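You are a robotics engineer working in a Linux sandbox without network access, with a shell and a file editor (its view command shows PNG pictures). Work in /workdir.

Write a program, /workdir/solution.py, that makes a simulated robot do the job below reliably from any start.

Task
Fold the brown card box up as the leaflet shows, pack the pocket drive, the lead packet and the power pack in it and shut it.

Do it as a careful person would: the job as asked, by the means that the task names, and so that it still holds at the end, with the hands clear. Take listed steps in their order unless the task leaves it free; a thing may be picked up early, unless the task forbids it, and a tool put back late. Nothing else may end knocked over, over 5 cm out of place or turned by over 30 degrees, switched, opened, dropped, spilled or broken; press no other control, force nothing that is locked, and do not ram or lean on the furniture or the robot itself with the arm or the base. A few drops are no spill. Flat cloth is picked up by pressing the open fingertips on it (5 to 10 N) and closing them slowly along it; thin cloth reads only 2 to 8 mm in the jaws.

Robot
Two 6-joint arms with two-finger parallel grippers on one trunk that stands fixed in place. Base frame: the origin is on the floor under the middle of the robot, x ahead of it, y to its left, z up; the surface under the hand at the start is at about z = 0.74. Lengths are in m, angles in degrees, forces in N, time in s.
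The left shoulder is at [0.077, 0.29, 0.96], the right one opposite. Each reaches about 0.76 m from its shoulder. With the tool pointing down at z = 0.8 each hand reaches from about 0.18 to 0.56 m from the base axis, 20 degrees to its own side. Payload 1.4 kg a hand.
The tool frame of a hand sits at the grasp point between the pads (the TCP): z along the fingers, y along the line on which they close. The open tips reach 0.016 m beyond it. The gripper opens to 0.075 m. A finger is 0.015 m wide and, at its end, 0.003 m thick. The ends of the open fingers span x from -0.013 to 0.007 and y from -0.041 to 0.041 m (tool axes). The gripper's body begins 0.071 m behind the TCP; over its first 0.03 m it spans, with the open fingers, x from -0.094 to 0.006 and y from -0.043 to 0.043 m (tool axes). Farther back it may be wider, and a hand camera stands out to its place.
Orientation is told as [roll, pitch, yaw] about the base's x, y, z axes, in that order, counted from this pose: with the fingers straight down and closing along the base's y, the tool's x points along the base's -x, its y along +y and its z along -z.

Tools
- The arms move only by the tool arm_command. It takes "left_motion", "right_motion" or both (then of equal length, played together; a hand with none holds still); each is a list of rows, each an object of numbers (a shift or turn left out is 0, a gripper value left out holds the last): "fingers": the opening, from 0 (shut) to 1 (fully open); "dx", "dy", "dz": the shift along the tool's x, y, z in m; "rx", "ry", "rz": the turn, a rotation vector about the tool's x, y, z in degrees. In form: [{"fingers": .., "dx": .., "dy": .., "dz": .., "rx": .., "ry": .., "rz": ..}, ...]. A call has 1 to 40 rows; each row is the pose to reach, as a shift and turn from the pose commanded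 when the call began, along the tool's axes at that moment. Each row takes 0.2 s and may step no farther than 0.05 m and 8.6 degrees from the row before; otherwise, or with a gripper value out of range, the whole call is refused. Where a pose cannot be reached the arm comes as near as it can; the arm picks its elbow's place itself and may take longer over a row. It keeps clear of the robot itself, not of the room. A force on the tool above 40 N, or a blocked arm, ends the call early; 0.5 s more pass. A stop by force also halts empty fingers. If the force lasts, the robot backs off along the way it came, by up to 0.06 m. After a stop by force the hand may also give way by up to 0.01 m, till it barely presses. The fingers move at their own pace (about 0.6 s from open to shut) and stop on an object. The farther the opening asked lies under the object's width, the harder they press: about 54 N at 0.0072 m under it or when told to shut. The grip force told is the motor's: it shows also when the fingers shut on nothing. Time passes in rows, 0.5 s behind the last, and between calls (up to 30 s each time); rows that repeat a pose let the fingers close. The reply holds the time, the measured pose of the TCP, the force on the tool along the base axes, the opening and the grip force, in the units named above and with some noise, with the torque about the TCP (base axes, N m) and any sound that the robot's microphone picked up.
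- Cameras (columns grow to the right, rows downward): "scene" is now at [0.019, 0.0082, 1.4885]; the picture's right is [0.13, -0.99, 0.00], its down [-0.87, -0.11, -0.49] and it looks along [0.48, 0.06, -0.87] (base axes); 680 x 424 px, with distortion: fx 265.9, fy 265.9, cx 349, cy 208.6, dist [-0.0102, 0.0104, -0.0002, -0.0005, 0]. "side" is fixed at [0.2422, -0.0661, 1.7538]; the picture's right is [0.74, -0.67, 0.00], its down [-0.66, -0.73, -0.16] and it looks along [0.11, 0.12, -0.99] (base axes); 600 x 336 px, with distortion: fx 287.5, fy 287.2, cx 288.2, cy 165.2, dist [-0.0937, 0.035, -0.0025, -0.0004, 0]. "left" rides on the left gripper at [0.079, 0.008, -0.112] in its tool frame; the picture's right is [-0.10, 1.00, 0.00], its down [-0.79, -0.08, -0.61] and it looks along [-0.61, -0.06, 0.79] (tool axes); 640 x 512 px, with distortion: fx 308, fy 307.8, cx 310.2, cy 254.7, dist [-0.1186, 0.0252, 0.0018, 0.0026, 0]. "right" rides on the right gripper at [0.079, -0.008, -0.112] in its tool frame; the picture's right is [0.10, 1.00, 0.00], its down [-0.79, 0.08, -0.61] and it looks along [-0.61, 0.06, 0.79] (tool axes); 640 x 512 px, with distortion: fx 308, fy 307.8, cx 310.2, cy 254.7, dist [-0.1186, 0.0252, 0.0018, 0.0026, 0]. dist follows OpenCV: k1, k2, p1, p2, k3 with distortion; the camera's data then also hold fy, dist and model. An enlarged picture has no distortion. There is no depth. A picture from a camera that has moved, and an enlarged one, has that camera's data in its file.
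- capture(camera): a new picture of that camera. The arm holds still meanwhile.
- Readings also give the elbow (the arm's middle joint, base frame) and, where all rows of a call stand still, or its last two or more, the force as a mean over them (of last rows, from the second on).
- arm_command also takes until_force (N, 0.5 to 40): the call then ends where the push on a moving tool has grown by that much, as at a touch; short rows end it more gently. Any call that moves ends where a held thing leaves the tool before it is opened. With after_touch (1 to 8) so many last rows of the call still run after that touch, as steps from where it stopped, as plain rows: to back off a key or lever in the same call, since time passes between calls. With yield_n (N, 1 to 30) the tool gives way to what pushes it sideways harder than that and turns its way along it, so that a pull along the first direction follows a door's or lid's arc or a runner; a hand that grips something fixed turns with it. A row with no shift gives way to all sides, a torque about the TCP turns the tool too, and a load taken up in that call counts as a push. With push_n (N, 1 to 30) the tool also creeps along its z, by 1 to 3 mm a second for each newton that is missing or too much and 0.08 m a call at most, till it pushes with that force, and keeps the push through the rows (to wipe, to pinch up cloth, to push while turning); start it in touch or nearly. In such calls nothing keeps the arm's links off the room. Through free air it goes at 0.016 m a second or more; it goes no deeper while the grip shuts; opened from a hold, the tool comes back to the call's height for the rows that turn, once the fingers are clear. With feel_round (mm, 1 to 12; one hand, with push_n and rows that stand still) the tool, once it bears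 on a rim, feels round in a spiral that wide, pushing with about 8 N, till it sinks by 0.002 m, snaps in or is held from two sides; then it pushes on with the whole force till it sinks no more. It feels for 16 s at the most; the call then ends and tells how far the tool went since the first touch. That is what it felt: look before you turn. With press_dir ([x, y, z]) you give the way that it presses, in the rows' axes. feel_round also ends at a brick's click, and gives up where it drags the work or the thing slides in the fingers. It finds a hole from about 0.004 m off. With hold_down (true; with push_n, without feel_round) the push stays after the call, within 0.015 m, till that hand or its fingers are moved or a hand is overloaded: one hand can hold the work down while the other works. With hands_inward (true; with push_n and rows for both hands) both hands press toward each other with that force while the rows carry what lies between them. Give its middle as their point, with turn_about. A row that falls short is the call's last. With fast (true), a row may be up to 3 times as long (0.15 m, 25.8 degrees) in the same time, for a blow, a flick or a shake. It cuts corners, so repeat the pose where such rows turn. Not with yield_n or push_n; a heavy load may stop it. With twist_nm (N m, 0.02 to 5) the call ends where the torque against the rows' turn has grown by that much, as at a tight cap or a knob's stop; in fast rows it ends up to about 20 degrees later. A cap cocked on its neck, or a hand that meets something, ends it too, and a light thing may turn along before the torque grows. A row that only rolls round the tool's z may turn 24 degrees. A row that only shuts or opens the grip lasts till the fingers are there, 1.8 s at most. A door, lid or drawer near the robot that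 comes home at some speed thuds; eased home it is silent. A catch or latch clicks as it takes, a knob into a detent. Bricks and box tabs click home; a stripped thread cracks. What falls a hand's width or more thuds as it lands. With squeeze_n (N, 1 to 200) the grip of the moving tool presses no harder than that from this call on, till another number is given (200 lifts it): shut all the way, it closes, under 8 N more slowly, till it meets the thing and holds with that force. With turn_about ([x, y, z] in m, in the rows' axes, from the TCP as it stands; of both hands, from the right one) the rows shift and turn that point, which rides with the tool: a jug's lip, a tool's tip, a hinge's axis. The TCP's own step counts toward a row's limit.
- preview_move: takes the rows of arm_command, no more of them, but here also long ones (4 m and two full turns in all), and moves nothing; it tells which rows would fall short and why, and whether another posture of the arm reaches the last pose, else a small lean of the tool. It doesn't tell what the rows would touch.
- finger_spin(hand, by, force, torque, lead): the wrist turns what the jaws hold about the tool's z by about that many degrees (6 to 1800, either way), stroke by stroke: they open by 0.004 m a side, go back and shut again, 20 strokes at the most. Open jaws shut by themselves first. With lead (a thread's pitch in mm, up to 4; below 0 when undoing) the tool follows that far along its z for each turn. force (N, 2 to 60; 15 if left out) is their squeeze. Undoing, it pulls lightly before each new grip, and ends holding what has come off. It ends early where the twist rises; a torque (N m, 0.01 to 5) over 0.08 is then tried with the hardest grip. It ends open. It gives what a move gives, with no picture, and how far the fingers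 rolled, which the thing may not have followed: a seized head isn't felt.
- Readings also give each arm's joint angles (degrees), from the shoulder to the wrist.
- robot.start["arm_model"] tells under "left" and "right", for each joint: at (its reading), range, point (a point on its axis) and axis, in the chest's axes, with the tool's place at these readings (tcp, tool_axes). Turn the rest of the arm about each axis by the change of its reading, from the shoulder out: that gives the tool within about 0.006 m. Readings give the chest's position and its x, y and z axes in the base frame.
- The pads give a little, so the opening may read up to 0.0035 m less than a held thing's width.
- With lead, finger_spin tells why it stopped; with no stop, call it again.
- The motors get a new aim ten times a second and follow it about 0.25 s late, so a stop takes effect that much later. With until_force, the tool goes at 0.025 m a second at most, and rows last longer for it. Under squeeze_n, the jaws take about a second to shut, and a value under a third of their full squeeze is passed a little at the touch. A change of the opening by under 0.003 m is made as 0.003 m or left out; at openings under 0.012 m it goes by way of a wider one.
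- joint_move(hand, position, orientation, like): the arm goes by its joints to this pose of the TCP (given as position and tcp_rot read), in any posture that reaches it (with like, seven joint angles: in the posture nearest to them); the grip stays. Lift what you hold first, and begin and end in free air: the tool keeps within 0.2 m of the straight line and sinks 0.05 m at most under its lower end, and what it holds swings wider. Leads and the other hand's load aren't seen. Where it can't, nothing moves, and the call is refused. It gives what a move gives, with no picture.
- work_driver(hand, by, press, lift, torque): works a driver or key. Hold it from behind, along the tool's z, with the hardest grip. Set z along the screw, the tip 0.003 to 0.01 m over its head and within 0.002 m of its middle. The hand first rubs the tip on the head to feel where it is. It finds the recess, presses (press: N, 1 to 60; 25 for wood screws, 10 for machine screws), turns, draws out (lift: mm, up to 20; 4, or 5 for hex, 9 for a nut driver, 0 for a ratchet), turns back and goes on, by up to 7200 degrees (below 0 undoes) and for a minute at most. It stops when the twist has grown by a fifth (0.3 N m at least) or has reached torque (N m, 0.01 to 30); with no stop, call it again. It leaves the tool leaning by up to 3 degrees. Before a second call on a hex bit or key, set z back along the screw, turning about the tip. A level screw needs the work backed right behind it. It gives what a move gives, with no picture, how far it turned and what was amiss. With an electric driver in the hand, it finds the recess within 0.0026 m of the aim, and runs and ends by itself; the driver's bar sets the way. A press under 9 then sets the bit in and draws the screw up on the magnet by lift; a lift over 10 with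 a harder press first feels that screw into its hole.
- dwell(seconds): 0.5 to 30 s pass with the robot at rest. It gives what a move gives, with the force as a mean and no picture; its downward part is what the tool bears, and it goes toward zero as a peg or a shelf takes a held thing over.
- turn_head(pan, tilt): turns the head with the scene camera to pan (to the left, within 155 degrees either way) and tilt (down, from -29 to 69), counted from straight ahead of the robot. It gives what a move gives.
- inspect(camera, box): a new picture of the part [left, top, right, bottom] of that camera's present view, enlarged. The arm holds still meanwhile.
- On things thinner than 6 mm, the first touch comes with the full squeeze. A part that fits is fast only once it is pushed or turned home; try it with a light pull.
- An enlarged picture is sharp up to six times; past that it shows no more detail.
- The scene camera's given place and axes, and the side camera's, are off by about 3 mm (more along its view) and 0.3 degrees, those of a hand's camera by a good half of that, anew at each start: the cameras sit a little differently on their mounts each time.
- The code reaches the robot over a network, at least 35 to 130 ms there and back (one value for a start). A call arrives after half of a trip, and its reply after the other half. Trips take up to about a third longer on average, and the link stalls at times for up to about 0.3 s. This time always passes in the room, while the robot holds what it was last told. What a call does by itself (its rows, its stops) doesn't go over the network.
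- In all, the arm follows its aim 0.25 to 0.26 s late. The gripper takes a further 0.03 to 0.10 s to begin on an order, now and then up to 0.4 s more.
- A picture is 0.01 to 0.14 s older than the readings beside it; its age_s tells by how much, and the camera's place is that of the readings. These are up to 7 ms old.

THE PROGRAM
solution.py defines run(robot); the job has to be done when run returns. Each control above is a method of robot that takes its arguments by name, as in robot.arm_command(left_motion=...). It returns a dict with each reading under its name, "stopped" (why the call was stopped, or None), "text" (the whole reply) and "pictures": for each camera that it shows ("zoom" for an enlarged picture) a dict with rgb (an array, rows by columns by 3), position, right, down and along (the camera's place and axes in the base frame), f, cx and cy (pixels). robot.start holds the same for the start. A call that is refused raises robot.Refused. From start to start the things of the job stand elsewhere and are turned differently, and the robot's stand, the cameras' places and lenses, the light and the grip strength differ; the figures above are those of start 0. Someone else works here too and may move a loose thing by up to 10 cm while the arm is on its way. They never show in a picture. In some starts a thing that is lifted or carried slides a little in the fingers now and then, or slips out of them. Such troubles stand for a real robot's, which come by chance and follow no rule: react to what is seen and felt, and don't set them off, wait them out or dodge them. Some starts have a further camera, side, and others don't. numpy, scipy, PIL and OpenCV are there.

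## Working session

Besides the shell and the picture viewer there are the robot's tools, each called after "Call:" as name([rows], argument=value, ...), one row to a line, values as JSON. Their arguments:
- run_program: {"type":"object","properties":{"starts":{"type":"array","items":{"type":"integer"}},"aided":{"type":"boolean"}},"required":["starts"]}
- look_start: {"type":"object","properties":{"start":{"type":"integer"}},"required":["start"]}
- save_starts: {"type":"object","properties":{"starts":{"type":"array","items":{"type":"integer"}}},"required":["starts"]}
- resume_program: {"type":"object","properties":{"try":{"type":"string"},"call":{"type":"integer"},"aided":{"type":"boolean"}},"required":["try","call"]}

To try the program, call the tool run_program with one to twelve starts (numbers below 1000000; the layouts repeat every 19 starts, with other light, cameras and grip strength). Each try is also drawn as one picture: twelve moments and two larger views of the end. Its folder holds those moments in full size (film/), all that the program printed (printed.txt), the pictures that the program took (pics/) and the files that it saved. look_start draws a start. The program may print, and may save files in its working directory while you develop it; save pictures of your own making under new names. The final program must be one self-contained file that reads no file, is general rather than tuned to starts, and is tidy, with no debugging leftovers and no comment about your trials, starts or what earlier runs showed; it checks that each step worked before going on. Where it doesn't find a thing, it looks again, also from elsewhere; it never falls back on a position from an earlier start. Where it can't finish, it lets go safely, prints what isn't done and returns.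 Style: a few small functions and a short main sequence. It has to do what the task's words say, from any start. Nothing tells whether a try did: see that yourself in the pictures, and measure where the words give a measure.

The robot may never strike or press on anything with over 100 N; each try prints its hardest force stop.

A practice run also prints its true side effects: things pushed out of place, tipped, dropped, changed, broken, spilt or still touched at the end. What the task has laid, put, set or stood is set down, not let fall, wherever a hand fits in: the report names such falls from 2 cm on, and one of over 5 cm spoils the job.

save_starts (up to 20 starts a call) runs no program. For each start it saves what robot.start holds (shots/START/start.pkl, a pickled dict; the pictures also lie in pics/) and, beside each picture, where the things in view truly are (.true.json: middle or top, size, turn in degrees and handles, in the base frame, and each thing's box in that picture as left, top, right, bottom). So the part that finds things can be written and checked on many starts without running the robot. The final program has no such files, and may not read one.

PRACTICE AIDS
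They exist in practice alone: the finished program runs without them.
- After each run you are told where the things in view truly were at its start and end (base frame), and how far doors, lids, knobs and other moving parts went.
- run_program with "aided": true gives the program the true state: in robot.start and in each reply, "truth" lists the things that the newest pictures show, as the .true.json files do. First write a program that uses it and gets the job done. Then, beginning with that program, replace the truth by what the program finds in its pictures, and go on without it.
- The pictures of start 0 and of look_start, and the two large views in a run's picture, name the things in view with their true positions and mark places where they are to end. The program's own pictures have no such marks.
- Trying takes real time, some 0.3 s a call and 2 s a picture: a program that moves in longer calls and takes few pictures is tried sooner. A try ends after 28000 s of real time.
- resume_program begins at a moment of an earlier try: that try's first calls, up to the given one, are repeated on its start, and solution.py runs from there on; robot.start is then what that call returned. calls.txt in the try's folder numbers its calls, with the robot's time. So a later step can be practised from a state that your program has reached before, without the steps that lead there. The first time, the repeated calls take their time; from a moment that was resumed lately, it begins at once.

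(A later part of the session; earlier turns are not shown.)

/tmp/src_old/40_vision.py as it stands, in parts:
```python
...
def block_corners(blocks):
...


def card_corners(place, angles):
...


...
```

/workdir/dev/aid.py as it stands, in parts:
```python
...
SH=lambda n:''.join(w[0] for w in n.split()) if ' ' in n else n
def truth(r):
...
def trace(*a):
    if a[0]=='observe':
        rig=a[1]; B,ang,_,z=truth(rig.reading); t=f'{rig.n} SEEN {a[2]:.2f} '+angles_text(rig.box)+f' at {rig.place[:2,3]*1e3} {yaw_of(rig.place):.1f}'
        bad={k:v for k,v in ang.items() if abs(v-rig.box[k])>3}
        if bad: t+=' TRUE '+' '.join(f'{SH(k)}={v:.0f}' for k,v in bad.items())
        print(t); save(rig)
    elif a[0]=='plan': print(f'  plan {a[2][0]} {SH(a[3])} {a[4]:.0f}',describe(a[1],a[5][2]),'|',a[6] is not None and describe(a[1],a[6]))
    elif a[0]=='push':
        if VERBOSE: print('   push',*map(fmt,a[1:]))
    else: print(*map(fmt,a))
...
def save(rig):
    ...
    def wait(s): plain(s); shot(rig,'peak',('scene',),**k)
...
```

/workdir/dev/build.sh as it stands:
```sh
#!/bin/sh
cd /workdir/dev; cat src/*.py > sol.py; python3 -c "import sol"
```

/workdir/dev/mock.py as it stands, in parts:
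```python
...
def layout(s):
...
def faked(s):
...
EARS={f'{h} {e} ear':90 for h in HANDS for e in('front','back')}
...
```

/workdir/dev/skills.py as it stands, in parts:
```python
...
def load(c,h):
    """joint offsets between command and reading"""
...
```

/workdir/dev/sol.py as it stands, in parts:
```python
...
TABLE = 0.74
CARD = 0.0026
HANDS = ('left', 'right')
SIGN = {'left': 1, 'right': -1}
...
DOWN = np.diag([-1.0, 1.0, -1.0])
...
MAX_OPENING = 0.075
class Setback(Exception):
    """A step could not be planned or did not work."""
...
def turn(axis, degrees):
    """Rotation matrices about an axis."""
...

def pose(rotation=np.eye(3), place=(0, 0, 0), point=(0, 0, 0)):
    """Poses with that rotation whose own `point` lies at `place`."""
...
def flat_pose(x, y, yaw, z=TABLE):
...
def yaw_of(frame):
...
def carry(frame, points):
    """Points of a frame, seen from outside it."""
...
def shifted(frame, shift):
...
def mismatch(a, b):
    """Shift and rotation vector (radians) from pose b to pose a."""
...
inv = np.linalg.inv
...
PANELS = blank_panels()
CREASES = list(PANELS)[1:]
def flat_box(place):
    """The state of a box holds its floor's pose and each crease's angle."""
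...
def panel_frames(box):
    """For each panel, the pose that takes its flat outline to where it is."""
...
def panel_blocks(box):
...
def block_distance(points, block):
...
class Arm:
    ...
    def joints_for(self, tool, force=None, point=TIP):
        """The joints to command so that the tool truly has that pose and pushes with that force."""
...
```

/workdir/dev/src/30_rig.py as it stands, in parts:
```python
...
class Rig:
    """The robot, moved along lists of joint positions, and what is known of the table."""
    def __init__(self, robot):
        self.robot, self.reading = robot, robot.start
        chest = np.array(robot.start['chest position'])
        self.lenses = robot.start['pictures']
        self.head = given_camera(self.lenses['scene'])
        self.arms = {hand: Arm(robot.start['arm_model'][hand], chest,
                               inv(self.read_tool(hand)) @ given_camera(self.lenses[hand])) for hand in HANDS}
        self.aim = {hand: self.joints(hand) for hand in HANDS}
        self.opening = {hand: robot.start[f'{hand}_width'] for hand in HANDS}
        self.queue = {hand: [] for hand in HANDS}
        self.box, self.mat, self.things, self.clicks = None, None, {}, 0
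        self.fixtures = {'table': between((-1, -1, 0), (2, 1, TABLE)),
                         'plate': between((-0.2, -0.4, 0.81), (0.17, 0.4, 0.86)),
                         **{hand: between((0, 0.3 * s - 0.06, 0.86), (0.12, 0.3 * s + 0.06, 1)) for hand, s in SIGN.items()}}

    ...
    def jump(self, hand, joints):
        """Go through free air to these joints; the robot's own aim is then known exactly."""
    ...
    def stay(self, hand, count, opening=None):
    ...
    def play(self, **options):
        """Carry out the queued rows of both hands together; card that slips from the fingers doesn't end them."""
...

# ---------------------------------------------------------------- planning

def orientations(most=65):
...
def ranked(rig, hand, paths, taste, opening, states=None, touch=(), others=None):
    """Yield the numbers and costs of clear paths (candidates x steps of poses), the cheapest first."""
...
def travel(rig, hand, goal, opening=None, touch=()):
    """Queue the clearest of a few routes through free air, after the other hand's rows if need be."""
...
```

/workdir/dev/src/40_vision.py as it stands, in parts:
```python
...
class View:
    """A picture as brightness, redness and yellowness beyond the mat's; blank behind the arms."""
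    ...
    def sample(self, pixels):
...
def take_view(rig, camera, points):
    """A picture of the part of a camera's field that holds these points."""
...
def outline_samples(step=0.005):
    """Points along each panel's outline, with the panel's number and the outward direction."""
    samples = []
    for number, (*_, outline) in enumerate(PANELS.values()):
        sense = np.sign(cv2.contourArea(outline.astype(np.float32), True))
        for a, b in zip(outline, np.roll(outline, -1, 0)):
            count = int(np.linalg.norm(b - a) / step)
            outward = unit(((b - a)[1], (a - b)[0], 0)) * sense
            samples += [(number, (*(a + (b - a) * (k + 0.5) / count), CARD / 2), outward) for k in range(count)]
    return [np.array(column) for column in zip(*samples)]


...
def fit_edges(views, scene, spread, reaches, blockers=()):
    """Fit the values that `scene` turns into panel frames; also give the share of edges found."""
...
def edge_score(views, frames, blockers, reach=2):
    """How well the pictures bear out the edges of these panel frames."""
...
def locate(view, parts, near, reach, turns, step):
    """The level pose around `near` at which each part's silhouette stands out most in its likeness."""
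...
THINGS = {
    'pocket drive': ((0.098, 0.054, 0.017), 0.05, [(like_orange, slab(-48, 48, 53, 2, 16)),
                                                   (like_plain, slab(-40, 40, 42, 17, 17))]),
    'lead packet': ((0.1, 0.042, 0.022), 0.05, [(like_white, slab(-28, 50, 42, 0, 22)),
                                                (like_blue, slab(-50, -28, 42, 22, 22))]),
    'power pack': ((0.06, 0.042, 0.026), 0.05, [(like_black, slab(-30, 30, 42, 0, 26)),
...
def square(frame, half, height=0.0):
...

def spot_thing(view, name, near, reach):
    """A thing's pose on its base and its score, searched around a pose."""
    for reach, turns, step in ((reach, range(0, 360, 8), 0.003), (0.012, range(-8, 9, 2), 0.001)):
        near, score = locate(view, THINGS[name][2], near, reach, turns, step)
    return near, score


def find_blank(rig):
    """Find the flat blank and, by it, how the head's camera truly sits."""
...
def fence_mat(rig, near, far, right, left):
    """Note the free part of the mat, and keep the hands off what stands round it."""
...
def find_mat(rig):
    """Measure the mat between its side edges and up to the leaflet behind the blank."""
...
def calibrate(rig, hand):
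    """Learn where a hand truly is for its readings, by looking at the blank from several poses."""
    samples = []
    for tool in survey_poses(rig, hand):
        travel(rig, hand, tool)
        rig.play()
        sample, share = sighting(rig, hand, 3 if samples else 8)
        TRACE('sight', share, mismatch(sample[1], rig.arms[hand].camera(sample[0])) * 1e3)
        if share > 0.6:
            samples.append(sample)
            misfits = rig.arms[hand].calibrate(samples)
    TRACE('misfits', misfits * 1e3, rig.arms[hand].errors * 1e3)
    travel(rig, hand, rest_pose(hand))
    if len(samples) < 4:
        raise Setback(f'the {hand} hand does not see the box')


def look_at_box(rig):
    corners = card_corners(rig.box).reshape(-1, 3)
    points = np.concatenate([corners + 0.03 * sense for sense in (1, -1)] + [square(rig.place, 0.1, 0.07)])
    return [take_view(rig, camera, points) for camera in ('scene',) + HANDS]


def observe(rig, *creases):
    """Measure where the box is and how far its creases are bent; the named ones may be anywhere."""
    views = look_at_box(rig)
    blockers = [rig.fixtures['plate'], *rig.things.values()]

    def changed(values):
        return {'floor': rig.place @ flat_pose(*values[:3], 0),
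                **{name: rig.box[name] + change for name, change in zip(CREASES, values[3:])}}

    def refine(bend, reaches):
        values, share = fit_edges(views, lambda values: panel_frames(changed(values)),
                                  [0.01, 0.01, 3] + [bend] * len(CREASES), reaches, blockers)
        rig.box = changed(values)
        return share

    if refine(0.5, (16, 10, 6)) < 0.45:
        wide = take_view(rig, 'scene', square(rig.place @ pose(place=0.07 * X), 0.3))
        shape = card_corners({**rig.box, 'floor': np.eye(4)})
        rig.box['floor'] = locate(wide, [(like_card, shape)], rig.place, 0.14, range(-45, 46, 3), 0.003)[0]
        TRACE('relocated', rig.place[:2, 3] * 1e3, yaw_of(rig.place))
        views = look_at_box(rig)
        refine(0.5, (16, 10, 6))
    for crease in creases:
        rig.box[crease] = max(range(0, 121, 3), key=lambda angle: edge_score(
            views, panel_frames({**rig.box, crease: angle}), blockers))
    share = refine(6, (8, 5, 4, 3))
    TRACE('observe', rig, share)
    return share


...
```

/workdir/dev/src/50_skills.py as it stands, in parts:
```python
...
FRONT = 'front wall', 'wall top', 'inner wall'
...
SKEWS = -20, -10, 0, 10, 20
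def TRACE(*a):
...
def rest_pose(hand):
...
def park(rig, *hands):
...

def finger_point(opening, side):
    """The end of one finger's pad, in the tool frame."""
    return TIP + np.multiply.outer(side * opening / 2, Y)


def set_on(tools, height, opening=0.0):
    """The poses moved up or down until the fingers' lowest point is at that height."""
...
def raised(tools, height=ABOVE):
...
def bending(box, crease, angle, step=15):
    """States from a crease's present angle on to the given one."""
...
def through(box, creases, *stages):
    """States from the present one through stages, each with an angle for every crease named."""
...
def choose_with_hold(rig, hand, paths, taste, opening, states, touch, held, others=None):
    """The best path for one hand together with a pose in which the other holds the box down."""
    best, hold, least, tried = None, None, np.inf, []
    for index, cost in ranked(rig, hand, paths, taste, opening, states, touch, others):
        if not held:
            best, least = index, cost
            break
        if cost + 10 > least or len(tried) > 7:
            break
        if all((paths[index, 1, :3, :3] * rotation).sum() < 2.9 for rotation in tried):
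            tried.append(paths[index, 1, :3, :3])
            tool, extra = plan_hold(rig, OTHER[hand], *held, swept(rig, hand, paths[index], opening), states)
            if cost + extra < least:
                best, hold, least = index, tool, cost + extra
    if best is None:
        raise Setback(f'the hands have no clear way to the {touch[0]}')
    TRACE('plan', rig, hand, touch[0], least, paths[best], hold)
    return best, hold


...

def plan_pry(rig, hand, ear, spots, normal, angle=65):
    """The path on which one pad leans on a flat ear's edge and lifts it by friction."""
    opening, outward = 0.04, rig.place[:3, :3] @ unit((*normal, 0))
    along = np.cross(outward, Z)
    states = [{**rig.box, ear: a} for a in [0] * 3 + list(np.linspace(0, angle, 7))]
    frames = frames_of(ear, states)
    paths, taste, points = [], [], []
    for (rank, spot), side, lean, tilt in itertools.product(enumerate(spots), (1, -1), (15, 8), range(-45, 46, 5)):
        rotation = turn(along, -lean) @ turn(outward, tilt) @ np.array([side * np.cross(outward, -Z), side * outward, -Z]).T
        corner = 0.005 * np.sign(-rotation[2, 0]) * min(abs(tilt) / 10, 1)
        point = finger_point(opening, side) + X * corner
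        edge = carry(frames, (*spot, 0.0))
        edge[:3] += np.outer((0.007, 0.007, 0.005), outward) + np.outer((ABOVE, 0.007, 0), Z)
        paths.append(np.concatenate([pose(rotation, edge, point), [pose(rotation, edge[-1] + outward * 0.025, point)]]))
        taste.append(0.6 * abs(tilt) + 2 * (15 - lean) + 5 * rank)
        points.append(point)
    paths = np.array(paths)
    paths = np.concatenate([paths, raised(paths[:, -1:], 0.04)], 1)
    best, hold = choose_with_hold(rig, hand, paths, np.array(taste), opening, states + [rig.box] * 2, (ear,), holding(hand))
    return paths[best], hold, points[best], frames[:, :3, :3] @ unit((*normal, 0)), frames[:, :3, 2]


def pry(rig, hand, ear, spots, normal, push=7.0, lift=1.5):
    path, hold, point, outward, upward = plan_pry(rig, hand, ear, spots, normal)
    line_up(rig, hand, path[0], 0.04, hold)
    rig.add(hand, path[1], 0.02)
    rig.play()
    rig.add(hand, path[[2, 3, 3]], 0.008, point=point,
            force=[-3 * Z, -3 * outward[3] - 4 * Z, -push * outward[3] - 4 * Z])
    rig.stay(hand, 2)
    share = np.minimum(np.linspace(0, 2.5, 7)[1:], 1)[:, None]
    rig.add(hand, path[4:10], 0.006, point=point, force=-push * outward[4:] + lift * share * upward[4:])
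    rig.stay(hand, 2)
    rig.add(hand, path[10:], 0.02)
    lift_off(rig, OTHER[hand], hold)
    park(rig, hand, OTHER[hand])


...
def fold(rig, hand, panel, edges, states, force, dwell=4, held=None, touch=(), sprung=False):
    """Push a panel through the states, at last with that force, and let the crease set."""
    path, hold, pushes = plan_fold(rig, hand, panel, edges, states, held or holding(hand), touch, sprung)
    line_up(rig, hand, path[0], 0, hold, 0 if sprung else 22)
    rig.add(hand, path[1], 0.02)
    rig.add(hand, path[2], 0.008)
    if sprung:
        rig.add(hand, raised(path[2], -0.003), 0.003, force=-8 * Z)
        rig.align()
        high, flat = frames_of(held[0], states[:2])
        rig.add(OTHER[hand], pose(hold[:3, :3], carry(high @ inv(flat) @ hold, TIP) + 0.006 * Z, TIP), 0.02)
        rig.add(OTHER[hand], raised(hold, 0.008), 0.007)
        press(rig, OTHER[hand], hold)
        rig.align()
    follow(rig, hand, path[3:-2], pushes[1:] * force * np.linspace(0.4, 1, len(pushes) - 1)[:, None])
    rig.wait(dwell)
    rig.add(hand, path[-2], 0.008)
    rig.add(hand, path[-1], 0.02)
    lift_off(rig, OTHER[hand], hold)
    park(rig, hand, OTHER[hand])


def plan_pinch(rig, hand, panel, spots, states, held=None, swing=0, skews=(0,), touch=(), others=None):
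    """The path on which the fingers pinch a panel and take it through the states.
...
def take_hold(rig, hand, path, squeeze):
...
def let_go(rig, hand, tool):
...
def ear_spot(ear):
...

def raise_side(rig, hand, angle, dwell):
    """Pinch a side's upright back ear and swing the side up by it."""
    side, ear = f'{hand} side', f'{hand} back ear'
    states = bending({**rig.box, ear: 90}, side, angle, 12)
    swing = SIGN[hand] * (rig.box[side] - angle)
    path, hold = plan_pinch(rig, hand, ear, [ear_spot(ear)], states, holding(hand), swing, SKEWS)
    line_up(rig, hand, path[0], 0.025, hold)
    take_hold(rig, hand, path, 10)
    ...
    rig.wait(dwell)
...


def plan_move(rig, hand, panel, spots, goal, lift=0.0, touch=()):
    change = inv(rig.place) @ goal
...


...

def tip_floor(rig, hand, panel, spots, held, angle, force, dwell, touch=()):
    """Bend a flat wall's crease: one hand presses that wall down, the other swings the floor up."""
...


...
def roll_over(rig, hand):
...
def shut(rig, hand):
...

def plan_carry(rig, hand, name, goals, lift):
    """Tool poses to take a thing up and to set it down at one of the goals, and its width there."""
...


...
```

```bash
cd /workdir; cp -r dev/src dev/src_045; python - <<'E'
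p='dev/src/30_rig.py'; s=open(p).read()
s=s.replace("self.box, self.mat, self.things, self.clicks = None, None, {}, 0","self.box, self.mat, self.things, self.clicks, self.effort = None, None, {}, 0, 0")
s=s.replace('''# ---------------------------------------------------------------- planning
''','''class Rehearsal(Rig):
    """A copy of the rig, with the box elsewhere, that plans an action and stops short of moving."""

    def __init__(self, rig, place):
        self.__dict__.update(vars(rig), box={**rig.box, 'floor': place}, effort=0)

    def align(self, *_):
        raise StopIteration

    add = align

    def effort_of(self, action, *arguments):
        try:
            action(self, *arguments)
        except StopIteration:
            return self.effort
        except Setback:
            return np.inf


# ---------------------------------------------------------------- planning
''')
open(p,'w').write(s)

p='dev/src/40_vision.py'; s=open(p).read()
a=s.index("def observe(rig"); 
s=s[:a]+'''def match_box(rig, box, outcomes):
    """The state near this one, with one of the outcomes, that fits new pictures best, and the share of edges found."""
    views, blockers = look_at_box(rig, box), [rig.fixtures['plate'], *rig.things.values()]

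    def changed(values):
        return {'floor': box['floor'] @ flat_pose(*values[:3], 0),
                **{name: box[name] + change for name, change in zip(CREASES, values[3:])}}

    for bend, slack, reaches in ((0.5, 5, (16, 10, 6)), (6, 2, (8, 5, 4, 3))):
        box = max(({**box, **outcome} for outcome in outcomes),
                  key=lambda guess: edge_score(views, panel_frames(guess), blockers, slack))
        values, share = fit_edges(views, lambda values: panel_frames(changed(values)),
                                  [0.01, 0.01, 3] + [bend] * len(CREASES), reaches, blockers)
        box = changed(values)
    return share, box


def observe(rig, outcomes=({},)):
    """Measure where the box is and how far its creases are bent, given what may have changed."""
    share, box = match_box(rig, rig.box, outcomes)
    if share < 0.6:
        TRACE('poor', share)
        wide = take_view(rig, 'scene', square(rig.place @ pose(place=0.07 * X), 0.3))
        shapes = [card_corners({**state, 'floor': np.eye(4)}) for state in (box, rig.box)]
        place, _ = max((locate(wide, [(like_card, shape)], rig.place, 0.14, range(-45, 46, 3), 0.003) for shape in shapes),
                       key=lambda found: found[1])
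        share, box = max((share, box), match_box(rig, {**rig.box, 'floor': place}, outcomes), key=lambda found: found[0])
    if share < 0.4:
        raise Setback('the box is not in view')
    rig.box = box
    TRACE('observe', rig, share)


def note_thing(rig, name, frame):
    half = np.array(THINGS[name][0]) / 2
    rig.things[name] = flat_pose(*frame[:2, 3], yaw_of(frame), TABLE + half[2]), half


def footing(rig, name):
    frame, half = rig.things[name]
    return shifted(frame, -Z * half[2])


def find_things(rig, *names):
    """Search the mat for things, with the hands' cameras too if the head's doesn't show them."""
    middle = flat_pose(np.mean(rig.mat[:2]), np.mean(rig.mat[2:]), 0)
    for camera in ('scene',) + HANDS:
        view, missing = take_view(rig, camera, square(middle, 0.34)), []
        for name in names:
            frame, score = spot_thing(view, name, middle, 0.36, 180)
            TRACE('thing', rig, name, camera, score, frame)
            if score < THINGS[name][1]:
                missing.append(name)
            else:
                note_thing(rig, name, frame)
        names = missing
        if not names:
            return
    raise Setback(f'the {names[0]} is not in view')
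'''
s=s.replace('''def look_at_box(rig):
    corners = card_corners(rig.box).reshape(-1, 3)
    points = np.concatenate([corners + 0.03 * sense for sense in (1, -1)] + [square(rig.place, 0.1, 0.07)])
''','''def look_at_box(rig, box):
    corners = card_corners(box).reshape(-1, 3)
    points = np.concatenate([corners + 0.03 * sense for sense in (1, -1)] + [square(box['floor'], 0.1, 0.07)])
''')
s=s.replace('''def spot_thing(view, name, near, reach):''','''def spot_thing(view, name, near, reach, swing):''').replace("((reach, range(0, 360, 8), 0.003),","((reach, range(-swing, swing + 1, 8), 0.003),")
s=s.replace('''            samples.append(sample)
            misfits = rig.arms[hand].calibrate(samples)
    TRACE('misfits', misfits * 1e3, rig.arms[hand].errors * 1e3)
    travel(rig, hand, rest_pose(hand))
    if len(samples) < 4:
        raise Setback(f'the {hand} hand does not see the box')
''','''            samples.append(sample)
            misfits = arm.calibrate(samples)
    travel(rig, hand, rest_pose(hand))
    while len(samples) >= 4 and misfits.max() > 0.002:
        TRACE('misfits', misfits * 1e3)
        del samples[misfits.argmax()]
        misfits = arm.calibrate(samples)
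    if len(samples) < 4:
        raise Setback(f'the {hand} hand does not see the box')
    TRACE('misfits', misfits * 1e3)
''').replace('''    samples = []
    for tool in survey_poses''','''    arm, samples = rig.arms[hand], []
    for tool in survey_poses''').replace("        TRACE('sight', share, mismatch(sample[1], rig.arms[hand].camera(sample[0])) * 1e3)\n","")
open(p,'w').write(s)

p='dev/src/50_skills.py'; s=open(p).read()
s=s.replace("""    TRACE('plan', rig, hand, touch[0], least, paths[best], hold)
""","""    rig.effort = max(rig.effort, least)
    TRACE('plan', rig, hand, touch[0], least, paths[best], hold)
""")
s=s.replace('''def finger_point(''','''def back_off(rig):
    """Let go of everything and take both hands up and away."""
    rig.queue = {hand: [] for hand in HANDS}
    for hand in HANDS:
        tool = rig.tool(hand)
        if np.linalg.norm(mismatch(tool, rest_pose(hand))[:3]) > 0.03:
            rig.add(hand, tool, 0.008)
            rig.stay(hand, 4, min(max(rig.reading[f'{hand}_width'] + 0.01, rig.opening[hand]), MAX_OPENING))
            rig.add(hand, raised(tool @ pose(place=-0.04 * Z), 0.02), 0.015)
    park(rig, *HANDS)


def finger_point(''')
a=s.index("def plan_carry(")
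s=s[:a]+'''def plan_carry(rig, name, goals, lift):
    """The hand, the grip's width and the tool poses to take a thing up and set it down at one of the goals."""
    frame, half = rig.things[name]
    paths, taste, widths = [], [], []
    for yaw, pitch in itertools.product(range(0, 360, 90), range(-50, 51, 5)):
        width = 2 * half[0 if yaw % 180 else 1]
        if width < MAX_OPENING - 0.012:
            grasp = set_on(frame @ pose(turn(Z, yaw) @ turn(Y, pitch) @ DOWN, point=(0, 0, 0.008)), TABLE + 0.006)
            for (rank, goal), half_turn in itertools.product(enumerate(goals), (0, 180)):
                drop = goal @ pose(turn(Z, half_turn), Z * half[2]) @ inv(frame) @ grasp
                paths.append([raised(grasp), grasp, raised(grasp, lift), raised(drop, lift), drop, raised(drop)])
                swing = np.degrees(np.linalg.norm(mismatch(drop, grasp)[3:]))
                taste.append(0.8 * abs(pitch) + 0.1 * swing + 3 * rank + 1000 * (width - 2 * half[1]))
                widths.append(width)
    paths, plans = np.array(paths), []
    for hand, width in itertools.product(HANDS, set(widths)):
        choices = ranked(rig, hand, paths, np.where(np.array(widths) == width, taste, np.inf), width + 0.005, touch=(name,))
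        plans += [(cost, hand, width, paths[best]) for best, cost in itertools.islice(choices, 1)]
    if not plans:
        raise Setback(f'no hand has a clear way to the {name}')
    cost, *plan = min(plans, key=lambda plan: plan[0])
    rig.effort = max(rig.effort, cost)
    TRACE('plan', rig, plan[0], name, cost, plan[2][2:], None)
    return plan


def look_down(rig, hand, name):
    """See a thing from just above it; return the motion that takes it from where it was thought to be."""
    before = footing(rig, name)
    frame, score = spot_thing(take_view(rig, hand, square(before, 0.09, 0.03)), name, before, 0.02, 16)
    TRACE('thing', rig, name, hand, score, frame)
    if score < THINGS[name][1] or np.linalg.norm(frame[:3, 3] - before[:3, 3]) > 0.012:
        raise Setback(f'the {name} has moved')
    note_thing(rig, name, frame)
    return frame @ inv(before)


def holds(rig, hand, width):
    return abs(rig.reading[f'{hand}_width'] - width) < 0.006


def set_down(rig, hand, tool, width):
    rig.add(hand, tool, 0.012)
    rig.stay(hand, 2)
    rig.play()
    rig.stay(hand, 4, width + 0.006)
    rig.add(hand, raised(tool), 0.02)
    park(rig, hand)


def move_thing(rig, name, goals, lift):
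    """Take a thing up and set it down at a goal; if it meets anything on the way, put it back."""
    hand, width, path = plan_carry(rig, name, goals, lift)
    travel(rig, hand, path[0], min(width + 0.025, MAX_OPENING))
    rig.play()
    path[:3] = look_down(rig, hand, name) @ path[:3]
    rig.add(hand, path[:2], 0.015)
    rig.stay(hand, 5, 0)
    rig.play(squeeze_n=12)
    TRACE('grip', name, width * 1e3, rig.reading[f'{hand}_width'] * 1e3)
    for tool in path[2:4]:
        if holds(rig, hand, width):
            rig.add(hand, tool, 0.02)
            rig.play()
    if not holds(rig, hand, width):
        raise Setback(f'the {name} is not in the fingers')
    set_down(rig, hand, path[4], width)
    note_thing(rig, name, path[4] @ inv(path[1]) @ rig.things[name][0])
'''
# raise_side and move_box signatures
s=s.replace('''def raise_side(rig, hand, angle, dwell):
    """Pinch a side's upright back ear and swing the side up by it."""
    side, ear = f'{hand} side', f'{hand} back ear'
''','''def raise_side(rig, side, angle):
    """Pinch a side's upright back ear and swing the side up by it."""
    hand = side.split()[0]
    ear = f'{hand} back ear'
''').replace('''    rig.wait(dwell)
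    rig.add(hand, path[-2:-4:-1], 0.008)''','''    rig.wait(4)
    rig.add(hand, path[-2:-4:-1], 0.008)''')
a=s.index("def plan_move("); b=s.index("def tip_floor(")
s=s[:a]+'''def way_to(start, goal):
    """Level poses from one to another, close enough together to be checked."""
    change = inv(start) @ goal
    count = int(max(abs(yaw_of(change)) / 15, np.linalg.norm(change[:3, 3]) / 0.03)) + 2
    return [start @ flat_pose(*change[:2, 3] * s, yaw_of(change) * s, 0) for s in np.linspace(0, 1, count)]


def slide_box(rig, hand, panel, spots, goal):
    """Pinch an upright panel and slide the whole box by it."""
    states = [{**rig.box, 'floor': place} for place in way_to(rig.place, goal)]
    path, _ = plan_pinch(rig, hand, panel, spots, states, skews=SKEWS)
    travel(rig, hand, path[0], 0.025)
    take_hold(rig, hand, path, 30)
    rig.add(hand, path[2:-1], 0.012)
    rig.stay(hand, 2)
    let_go(rig, hand, path[-2])
    rig.box = states[-1]
    park(rig, hand)


'''+s[b:]
open(p,'w').write(s)
E
cat > dev/src/60_main.py <<'E'


# ---------------------------------------------------------------- the single folds

HANDLE = 'left back ear'


def ear_edges(ear):
    x, s = np.sign(PANELS[ear][3][0])
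    tip = np.abs(PANELS[ear][3][:, 0]).max()
    return [((x * tip, s * 0.111), (x, 0)), ((x * tip, s * 0.117), (x, 0)), ((x * (tip - 0.008), s * 0.132), (x * 0.46, s * 0.89))]


def pry_ear(rig, ear, angle):
    pry(rig, 'left', ear, [(0.111, 0.1328)], (0.46, 0.89), angle)


def fold_ear(rig, ear, angle):
    hand = ear.split()[0]
    side = f'{hand} side'
    states = bending(rig.box, ear, angle, 20)
    states[2:] = [{**state, side: min(state[side], 80)} for state in states[2:]]
    fold(rig, hand, ear, ear_edges(ear), states, 2 if rig.box[side] < 15 else 1.5)


def crease_side(rig, side, angle):
    tip_floor(rig, 'left', HANDLE, [ear_spot(HANDLE)], (side, [(x, -0.113) for x in (0, -0.025, 0.025)]), angle, 1.8)


def fold_side(rig, side, angle):
    edges = [((x, -0.1394), (0, -1)) for x in (0, -0.03, 0.03)]
    fold(rig, 'right', side, edges, bending(rig.box, side, angle, 20), 5.5)


def crease_front(rig, wall, angle):
    tip_floor(rig, 'left', HANDLE, [ear_spot(HANDLE)], (wall, [(-0.087, -y) for y in (0, 0.025, 0.05)]), angle, 2.5)


def crease_top(rig, _, angle):
    states = [rig.box] + [{**rig.box, **dict(zip(FRONT, (0, top, 12)))} for top in np.linspace(25, angle, 4)]
    fold(rig, 'right', 'inner wall', [((-0.1675, -y), (-1, 0)) for y in (0.06, 0.045)], states, 5,
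         held=('front wall', [(-0.087, y) for y in (0, 0.025, 0.04)]), touch=FRONT, sprung=True)


def roll_front(rig, *_):
    roll_over(rig, 'right')


def crease_back(rig, wall, angle):
    tip_floor(rig, 'right', 'right side', [(x, -0.127) for x in (-0.035, -0.015)],
              (wall, [(0.093, y) for y in (0, 0.02, -0.02, 0.04)]), angle, 4, ('right front ear',))


def fold_on_lid(rig, panel, angle):
    s = np.sign(PANELS[panel][1][1])
    edges = ([((0.2894, y), (1, 0)) for y in (0, 0.05, -0.05)] if panel == 'flap'
             else [((x, 0.1266 * s), (0, s)) for x in (0.19, 0.22)])
    states = [rig.box] + bending({**rig.box, 'back wall': 0, 'lid': 0, panel: max(rig.box[panel], 55)}, panel, angle, 20)
    spots = [(0.17, 0), (0.15, 0.04), (0.15, -0.04)] if panel == 'flap' else [(0.185, 0), (0.185, -0.04 * s), (0.15, 0), (0.22, 0)]
    fold(rig, 'right' if s < 0 else 'left', panel, edges, states, 9, held=('lid', spots), sprung=True)


def raise_back(rig, wall, angle):
    states = through(rig.box, (wall, 'lid'), *[(a, a / 9) for a in np.linspace(30, angle, 5)])
    fold(rig, 'left', 'lid', [((0.2537, y), (1, 0)) for y in (0, 0.04, -0.04)], states, 2, 2, touch=('flap',))


def shut_lid(rig, *_):
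    shut(rig, 'left')


# ---------------------------------------------------------------- room on the mat

def latched(box):
    return box['front wall'] > 80 and box['wall top'] + box['inner wall'] > 165


def work_place(rig, wish):
    """The pose for the box nearest to a wish (x, y, yaw) that keeps it on the mat and off the leaflet."""
    near, far, right, left = rig.mat
    x, y, yaw = wish
    corners = card_corners({**rig.box, 'floor': flat_pose(0, 0, yaw)})
    x = min(max(x, near + (0.06 if latched(rig.box) else 0.12)), far - corners[..., 0].max() - 0.02)
    return flat_pose(x, (right + left) / 2 if y is None else y, yaw)


def gap(block, blocks):
    """The least distance on the table between a thing's outline and some blocks."""
    frame, half = block
    points = carry(frame, list(itertools.product(*(np.linspace(-h, h, 5) for h in half[:2]), [0])))
    return min(block_distance(points, other).min() for other in blocks)


def room_round(rig, name, frame):
    """A thing's distances there from the card as it lies, from its work places and from the other things."""
    places = [work_place(rig, wish) for wish in (FOR_SIDES, FOR_FRONT)]
    groups = [panel_blocks(rig.box).values(), [block for place in places for block in panel_blocks(flat_box(place)).values()],
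              [block for other, block in rig.things.items() if other != name]]
    return np.array([gap((frame, rig.things[name][1]), group) for group in groups])


def roomier_spots(rig, name):
    """Places at the mat's edge where a thing is less in the way than now, the best first."""
    near, far, right, left = rig.mat
    wanted, frame = np.array([0.05, 0.055, 0.02]), footing(rig, name)
    side, edge = (1, left) if frame[1, 3] > (right + left) / 2 else (-1, right)
    lack, spots = (wanted - room_round(rig, name, frame)).max(), []
    for x in np.arange(max(near + 0.06, 0.26), far - 0.08, 0.01):
        spot = flat_pose(x, edge - side * 0.003, 0)
        room = room_round(rig, name, spot)
        short = max((wanted - room).max(), 0)
        if room[[0, 2]].min() > 0.012 and short < lack - 0.008:
            spots.append((short + 0.02 * abs(x - 0.36 + 0.08 * side), len(spots), spot))
    return [spot for *_, spot in sorted(spots)[:5]]


def make_room(rig):
    """Set the things that lie near the card at the mat's edges."""
    for name in list(THINGS) * 3:
        spots = roomier_spots(rig, name)
        if spots and not attempt(rig, move_thing, name, spots, 0.015):
            find_things(rig, *THINGS)


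def fits(rig, place):
    """Whether the box can slide to this place and stay on the mat, clear of the things and the leaflet."""
    near, far, right, left = rig.mat
    loose = [block for name, block in rig.things.items() if not inside(rig, name)]
    for way, margin in [(place, 0.025)] + [(way, 0.005) for way in way_to(rig.place, place)[1:-1]]:
        blocks = panel_blocks({**rig.box, 'floor': way}).values()
        corners = block_corners(blocks).reshape(-1, 3)
        if (corners[:, 0].max() > far - margin / 2 or corners[:, 1].min() < right - 0.02 or corners[:, 1].max() > left + 0.02
                or any(gap((shifted(frame, -Z * half[2]), half), blocks) < margin for frame, half in loose)):
            return False
    return place[0, 3] > near + (0.055 if latched(rig.box) else 0.1)


def places_near(rig, wish):
    """Yield free places for the box, those nearest to the wish first."""
    ideal = work_place(rig, wish)
    if np.linalg.norm(ideal[:3, 3] - rig.place[:3, 3]) < 0.025 and abs(yaw_of(inv(ideal) @ rig.place)) < 7:
        yield rig.place
    for steps in sorted(itertools.product(range(-3, 4), range(-4, 5), range(-4, 5)), key=np.linalg.norm):
        place = flat_pose(*(np.r_[ideal[:2, 3], wish[2]] + np.multiply(steps, (0.025, 0.03, 11))))
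        if fits(rig, place):
            yield place


def handles(box):
    """The hands, panels and spots by which the box can be slid."""
    if latched(box):
        return [(hand, f'{side} side', [(x, 0.127 * SIGN[side]) for x in (0.03, 0, -0.03)]) for hand in HANDS for side in HANDS]
    return [(hand, HANDLE, [ear_spot(HANDLE)]) for hand in HANDS]


def bring_box(rig, wish, action, *arguments):
    """Slide the box to a place near the wish at which the hands can do an action."""
    options = []
    for rank, place in enumerate(itertools.islice(places_near(rig, wish), 60)):
        if options and min(options)[0] < 62 + 3 * rank:
            break
        effort = Rehearsal(rig, place).effort_of(action, *arguments)
        if effort < np.inf and place is rig.place:
            options.append((effort - 15, rank, None, place))
        elif effort < np.inf:
            drag, handle = min((Rehearsal(rig, rig.place).effort_of(slide_box, *handle, place), handle) for handle in handles(rig.box))
            options += [(effort + 0.2 * drag, rank, handle, place)] * (drag < np.inf)
    if options and min(options)[2]:
        _, _, handle, place = min(options)
        TRACE('bring', min(options)[:2], place[:2, 3] * 1e3, yaw_of(place))
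        slide_box(rig, *handle, place)
        observe(rig)


# ---------------------------------------------------------------- the job

# Where the box's floor lies for each part of the job: x, y (None for the mat's middle) and yaw.
FOR_SIDES, FOR_FRONT = (0.385, None, 4), (0.385, None, 50)
FOR_WINGS, FOR_FLAP, FOR_LID = (0.273, -0.075, 25), (0.289, -0.114, 52), (0.385, -0.04, 48)

# Each step's crease, the angle that it has to keep, the box's place, the action and how far that bends it.
TRAY_STEPS = [(HANDLE, 9, None, pry_ear, 65), (HANDLE, 75, None, fold_ear, 160),
              ('right side', 12, FOR_SIDES, crease_side, 52), ('right side', 75, FOR_SIDES, fold_side, 148),
              ('right back ear', 72, FOR_SIDES, fold_ear, 145), ('right front ear', 66, FOR_SIDES, fold_ear, 128),
              ('left side', 40, FOR_SIDES, raise_side, 92), ('left front ear', 84, FOR_SIDES, fold_ear, 155),
              ('front wall', 10, FOR_FRONT, crease_front, 48), ('wall top', 20, FOR_FRONT, crease_top, 70),
              ('inner wall', 85, FOR_FRONT, roll_front, 90)]
LID_STEPS = [('back wall', 10, FOR_WINGS, crease_back, 52),
             ('left wing', 83, FOR_WINGS, fold_on_lid, 152), ('right wing', 83, FOR_WINGS, fold_on_lid, 152),
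             ('flap', 55, FOR_FLAP, fold_on_lid, 124), ('back wall', 28, FOR_LID, raise_back, 90)]
SHUT_STEPS = [('lid', 85, FOR_LID, shut_lid, 90)]

# Where each thing lies in the box.
SLOTS = {'lead packet': (0.01, 0.056), 'pocket drive': (0.01, -0.051), 'power pack': (0.005, 0.006)}


def attempt(rig, action, *arguments):
    """Do an action; if it goes wrong, take the hands clear and say so."""
    try:
        action(rig, *arguments)
        return True
    except Setback as trouble:
        print('Setback:', trouble)
        back_off(rig)
        return False


def outcomes_of(crease):
    """The ways in which the box may have changed after a step at this crease."""
    if crease == 'inner wall':
        shut_in = dict.fromkeys([f'{hand} {part}' for hand in HANDS for part in ('side', 'front ear')], 90)
        return [{}, {**shut_in, **dict(zip(FRONT, (89, 84, 95)))},
                *(dict(zip(FRONT, angles)) for angles in itertools.product((25, 37, 49), (36, 48), (10, 25, 40, 55)))]
    if crease == 'lid':
        return [{}, {'back wall': 89, 'lid': 91, 'flap': 88},
                *({'back wall': wall, 'lid': lid} for wall in (40, 50, 60, 88) for lid in range(0, 81, 8))]
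    return [{crease: angle} for angle in range(0, 112, 3)]


def take_step(rig, crease, wish, action, angle):
    if wish:
        bring_box(rig, wish, action, crease, angle)
    action(rig, crease, angle)


def work_through(rig, steps):
    """Take each step until its crease keeps its angle, and go back to any that comes undone."""
    tries, passed = [0] * len(steps), 0
    while True:
        open_steps = [k for k, (crease, least, *_) in enumerate(steps) if rig.box[crease] < least * (0.6 if k < passed else 1)]
        if not open_steps:
            return
        k = open_steps[0]
        crease, _, wish, action, angle = steps[k]
        if tries[k] == 4:
            raise Setback(f'the {crease} does not stay folded')
        TRACE('step', rig, crease, action.__name__, tries[k])
        attempt(rig, take_step, crease, wish, action, angle + 5 * tries[k])
        observe(rig, outcomes_of(crease))
        tries[k], passed = tries[k] + 1, max(passed, k)


def slot_of(rig, name):
    return rig.place @ flat_pose(*SLOTS[name], 0, CARD)


def inside(rig, name):
    corners = carry(inv(rig.place), block_corners([rig.things[name]])[0])
    return corners[:, 0].min() > -0.054 and (np.abs(corners[:, :2]) < (0.072, 0.089)).all()


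def pack(rig, name):
    """Lay a thing in the box and see that it is there."""
    for _ in range(5):
        find_things(rig, name)
        if inside(rig, name):
            return
        TRACE('step', rig, name, 'pack', _)
        attempt(rig, move_thing, name, [slot_of(rig, name)], 0.056)
        observe(rig)
    raise Setback(f'the {name} is not in the box')


def prepare(rig):
    for hand in HANDS:
        rig.jump(hand, rig.arms[hand].joints_for(rest_pose(hand)))
    find_blank(rig)
    find_mat(rig)
    find_things(rig, *THINGS)
    for hand in HANDS:
        calibrate(rig, hand)
    rig.play()


def do_job(rig):
    prepare(rig)
    make_room(rig)
    work_through(rig, TRAY_STEPS)
    work_through(rig, LID_STEPS)
    for name in SLOTS:
        pack(rig, name)
    work_through(rig, SHUT_STEPS)


def run(robot):
    rig = Rig(robot)
    print('The box is packed and shut.' if attempt(rig, do_job) else 'The job is not done.')
E
python - <<'E'
p='/workdir/dev/src/50_skills.py'; s=open(p).read()
s=s.replace("def tip_floor(rig, hand, panel, spots, held, angle, force, dwell, touch=()):","def tip_floor(rig, hand, panel, spots, held, angle, force, touch=()):")
s=s.replace("""    rig.wait(dwell)
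    half = len(states)""","""    rig.wait(3)
    half = len(states)""")
s=s.replace("def plan_pry(rig, hand, ear, spots, normal, angle=65):","def plan_pry(rig, hand, ear, spots, normal, angle):").replace("""def pry(rig, hand, ear, spots, normal, push=7.0, lift=1.5):
    path, hold, point, outward, upward = plan_pry(rig, hand, ear, spots, normal)""","""def pry(rig, hand, ear, spots, normal, angle, push=7.0, lift=1.5):
    path, hold, point, outward, upward = plan_pry(rig, hand, ear, spots, normal, angle)""")
open(p,'w').write(s)
p='/workdir/dev/aid.py'; s=open(p).read()
s=s.replace("""    elif a[0]=='plan': print(""","""    elif a[0]=='plan' and isinstance(a[1],Rehearsal): pass
    elif a[0]=='step': print(f'{getattr(a[1],"n",0)} STEP',*a[2:],f't={a[1].reading.get("t",0):.0f}'); hasattr(a[1],'n') and save(a[1])
    elif a[0]=='thing':
        _,_,th,_=truth(a[1].reading); t=f'  thing {a[2]} {a[3]} {a[4]:.2f} {a[5][:2,3]*1e3} {yaw_of(a[5]):.0f}'
        print(t)
    elif a[0]=='plan': print(""")
open(p,'w').write(s)
E
sh dev/build.sh
cat > /tmp/whole.py <<'E'
import sys; sys.path.insert(0,'/workdir/dev')
from mock import *
import io,contextlib
REST={('pry_ear',HANDLE):15,('crease_side','right side'):23,('crease_front','front wall'):20,('crease_top','wall top'):33,('crease_back','back wall'):16,('raise_back','back wall'):38}
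def whole(s,verbose=False):
    rig=faked(s); out=[]; t0=time.time()
    rig.mat=MATS.get(s,rig.mat); fence_mat(rig,*rig.mat)
    def tr(*a):
        if a[0]=='plan' and not isinstance(a[1],Rehearsal):
            out.append(f'{a[2][0]}:{SH(a[3])}={a[4]:.0f}')
            if verbose: trace(*a)
        if a[0]=='bring': out.append(f'\n    >[{a[2][0]:.0f},{a[2][1]:.0f},{a[3]:.0f}]#{a[1][1]}')
    sol.TRACE=tr; sol.observe=lambda *a:1; sol.find_things=lambda *a:1; sol.look_down=lambda *a:np.eye(4); sol.holds=lambda *a:True
    def step(rig,crease,wish,action,angle):
        plain(rig,crease,wish,action,angle)
        rig.box={**rig.box,crease:REST.get((action.__name__,crease),0.62*(angle-10))}
        if action is roll_front: rig.box.update({**EARS,'left side':89.5,'right side':89.5,**dict(zip(FRONT,(89,84,95)))})
        if action is crease_top: rig.box['front wall']=15
        if action is shut_lid: rig.box.update({'lid':90,'back wall':90})
    def att(rig,action,*a):
        try: action(rig,*a); return True
        except Setback as e:
            if action is move_thing and len(a[1])>1: out.append('(noroom)'); return False
            raise
    sol.take_step=step; sol.attempt=att
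    try:
        make_room(rig); work_through(rig,TRAY_STEPS); work_through(rig,LID_STEPS)
        for n in SLOTS: pack(rig,n)
        work_through(rig,SHUT_STEPS); res='OK'
    except Setback as e: res='FAIL '+str(e)
    print(s,res,np.array(rig.mat)*1e3,f'sim {rig.robot.t:.0f} cpu {time.time()-t0:.0f}',' '.join(out),flush=True)
    return rig
plain=sol.take_step
try: MATS=pickle.load(open('/workdir/dev/mats.pkl','rb'))
except Exception: MATS={}
if __name__=='__main__':
    for s in map(int,sys.argv[1].split(',')): whole(s,len(sys.argv)>2)
E
cat > /tmp/mats.py <<'E'
import sys; sys.path.insert(0,'/workdir/dev')
from mock import *
M={}
for s in range(19):
    rig=layout(s); pic=dict(rig.lenses['scene'])
    def tv(rig,cam,pts): return View(pic,rig.head,np.zeros((0,4)))
    sol.take_view=tv; sol.TRACE=lambda *a:0
    try: find_mat(rig); M[s]=rig.mat
    except Setback as e: print(e)
    print(s,np.array(rig.mat)*1e3,rig.place[:2,3]*1e3,round(yaw_of(rig.place)),round(card_corners(rig.box)[...,0].max()*1e3))
pickle.dump(M,open('/workdir/dev/mats.pkl','wb'))
E
python /tmp/mats.py
```

```text
0 [ 181.2  698.  -249.   229. ] [368.  21.] -16 670
1 [ 137.7  640.  -246.   252. ] [320.  42.] -11 621
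2 [ 139.3  636.  -297.   199. ] [310. -31.] 2 602
3 [ 296.7  800.  -347.   149. ] [ 480. -101.] -12 781
4 [ 192.4  696.  -301.   197. ] [384. -19.] -26 682
5 [ 211.1  700.  -302.   162. ] [390. -28.] -8 689
6 [ 124.7  651.  -195.   305. ] [307.  45.] -11 608
7 [ 239.1  745.  -295.   169. ] [429. -25.] 21 730
8 [ 127.8  649.  -198.   298. ] [309.  44.] -10 609
9 [ 156.   643.9 -345.   151. ] [342. -55.] -15 644
10 [ 223.9  748.  -302.   200. ] [404. -36.] -9 703
11 [ 147.2  684.  -294.   206. ] [336. -66.] 19 638
12 [ 140.8  645.  -199.   297. ] [329.  49.] 18 631
13 [ 236.9  745.  -154.   348. ] [417.  84.] 9 716
14 [ 183.7  712.  -246.   256. ] [368.  -8.] 13 669
15 [ 138.8  639.  -136.   346. ] [327.  92.] 18 629
16 [ 151.8  649.  -199.   305. ] [333.  51.] 10 633
17 [ 164.3  646.  -248.   250. ] [342.   2.] 7 640
18 [ 143.2  654.  -294.   204. ] [330. -56.] -16 632
```

```bash
cd /workdir; export OMP_NUM_THREADS=1; time (timeout 560 python /tmp/whole.py 0,3,7,13,1 > /tmp/a.txt 2>&1 & timeout 560 python /tmp/whole.py 2,6,9,15,10 > /tmp/b.txt 2>&1; wait); cat /tmp/a.txt /tmp/b.txt
```

```text
Traceback (most recent call last):
  File "/tmp/whole.py", line 37, in <module>
    for s in map(int,sys.argv[1].split(',')): whole(s,len(sys.argv)>2)
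                                              ~~~~~^^^^^^^^^^^^^^^^^^^
  File "/tmp/whole.py", line 27, in whole
    make_room(rig); work_through(rig,TRAY_STEPS); work_through(rig,LID_STEPS)
                    ~~~~~~~~~~~~^^^^^^^^^^^^^^^^
  File "/workdir/dev/sol.py", line 1695, in work_through
    attempt(rig, take_step, crease, wish, action, angle + 5 * tries[k])
    ~~~~~~~^^^^^^^^^^^^^^^^^^^^^^^^^^^^^^^^^^^^^^^^^^^^^^^^^^^^^^^^^^^^
  File "/tmp/whole.py", line 21, in att
    try: action(rig,*a); return True
         ~~~~~~^^^^^^^^
  File "/tmp/whole.py", line 15, in step
    plain(rig,crease,wish,action,angle)
    ~~~~~^^^^^^^^^^^^^^^^^^^^^^^^^^^^^^
  File "/workdir/dev/sol.py", line 1679, in take_step
    bring_box(rig, wish, action, crease, angle)
    ~~~~~~~~~^^^^^^^^^^^^^^^^^^^^^^^^^^^^^^^^^^
  File "/workdir/dev/sol.py", line 1624, in bring_box
    options += [(effort + 0.2 * drag, rank, handle, place)] * (drag < np.inf)
               ~~~~~~~~~~~~~~~~~~~~~~~~~~~~~~~~~~~~~~~~~~~~~^~~~~~~~~~~~~~~~~
TypeError: can't multiply sequence by non-int of type 'numpy.bool'
Traceback (most recent call last):
  File "/tmp/whole.py", line 37, in <module>
    for s in map(int,sys.argv[1].split(',')): whole(s,len(sys.argv)>2)
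                                              ~~~~~^^^^^^^^^^^^^^^^^^^
  File "/tmp/whole.py", line 27, in whole
    make_room(rig); work_through(rig,TRAY_STEPS); work_through(rig,LID_STEPS)
                    ~~~~~~~~~~~~^^^^^^^^^^^^^^^^
  File "/workdir/dev/sol.py", line 1695, in work_through
    attempt(rig, take_step, crease, wish, action, angle + 5 * tries[k])
    ~~~~~~~^^^^^^^^^^^^^^^^^^^^^^^^^^^^^^^^^^^^^^^^^^^^^^^^^^^^^^^^^^^^
  File "/tmp/whole.py", line 21, in att
    try: action(rig,*a); return True
         ~~~~~~^^^^^^^^
  File "/tmp/whole.py", line 15, in step
    plain(rig,crease,wish,action,angle)
    ~~~~~^^^^^^^^^^^^^^^^^^^^^^^^^^^^^^
  File "/workdir/dev/sol.py", line 1679, in take_step
    bring_box(rig, wish, action, crease, angle)
    ~~~~~~~~~^^^^^^^^^^^^^^^^^^^^^^^^^^^^^^^^^^
  File "/workdir/dev/sol.py", line 1624, in bring_box
    options += [(effort + 0.2 * drag, rank, handle, place)] * (drag < np.inf)
               ~~~~~~~~~~~~~~~~~~~~~~~~~~~~~~~~~~~~~~~~~~~~~^~~~~~~~~~~~~~~~~
TypeError: can't multiply sequence by non-int of type 'numpy.bool'
real	0m31.059s
user	0m33.594s
sys	0m0.568s
```

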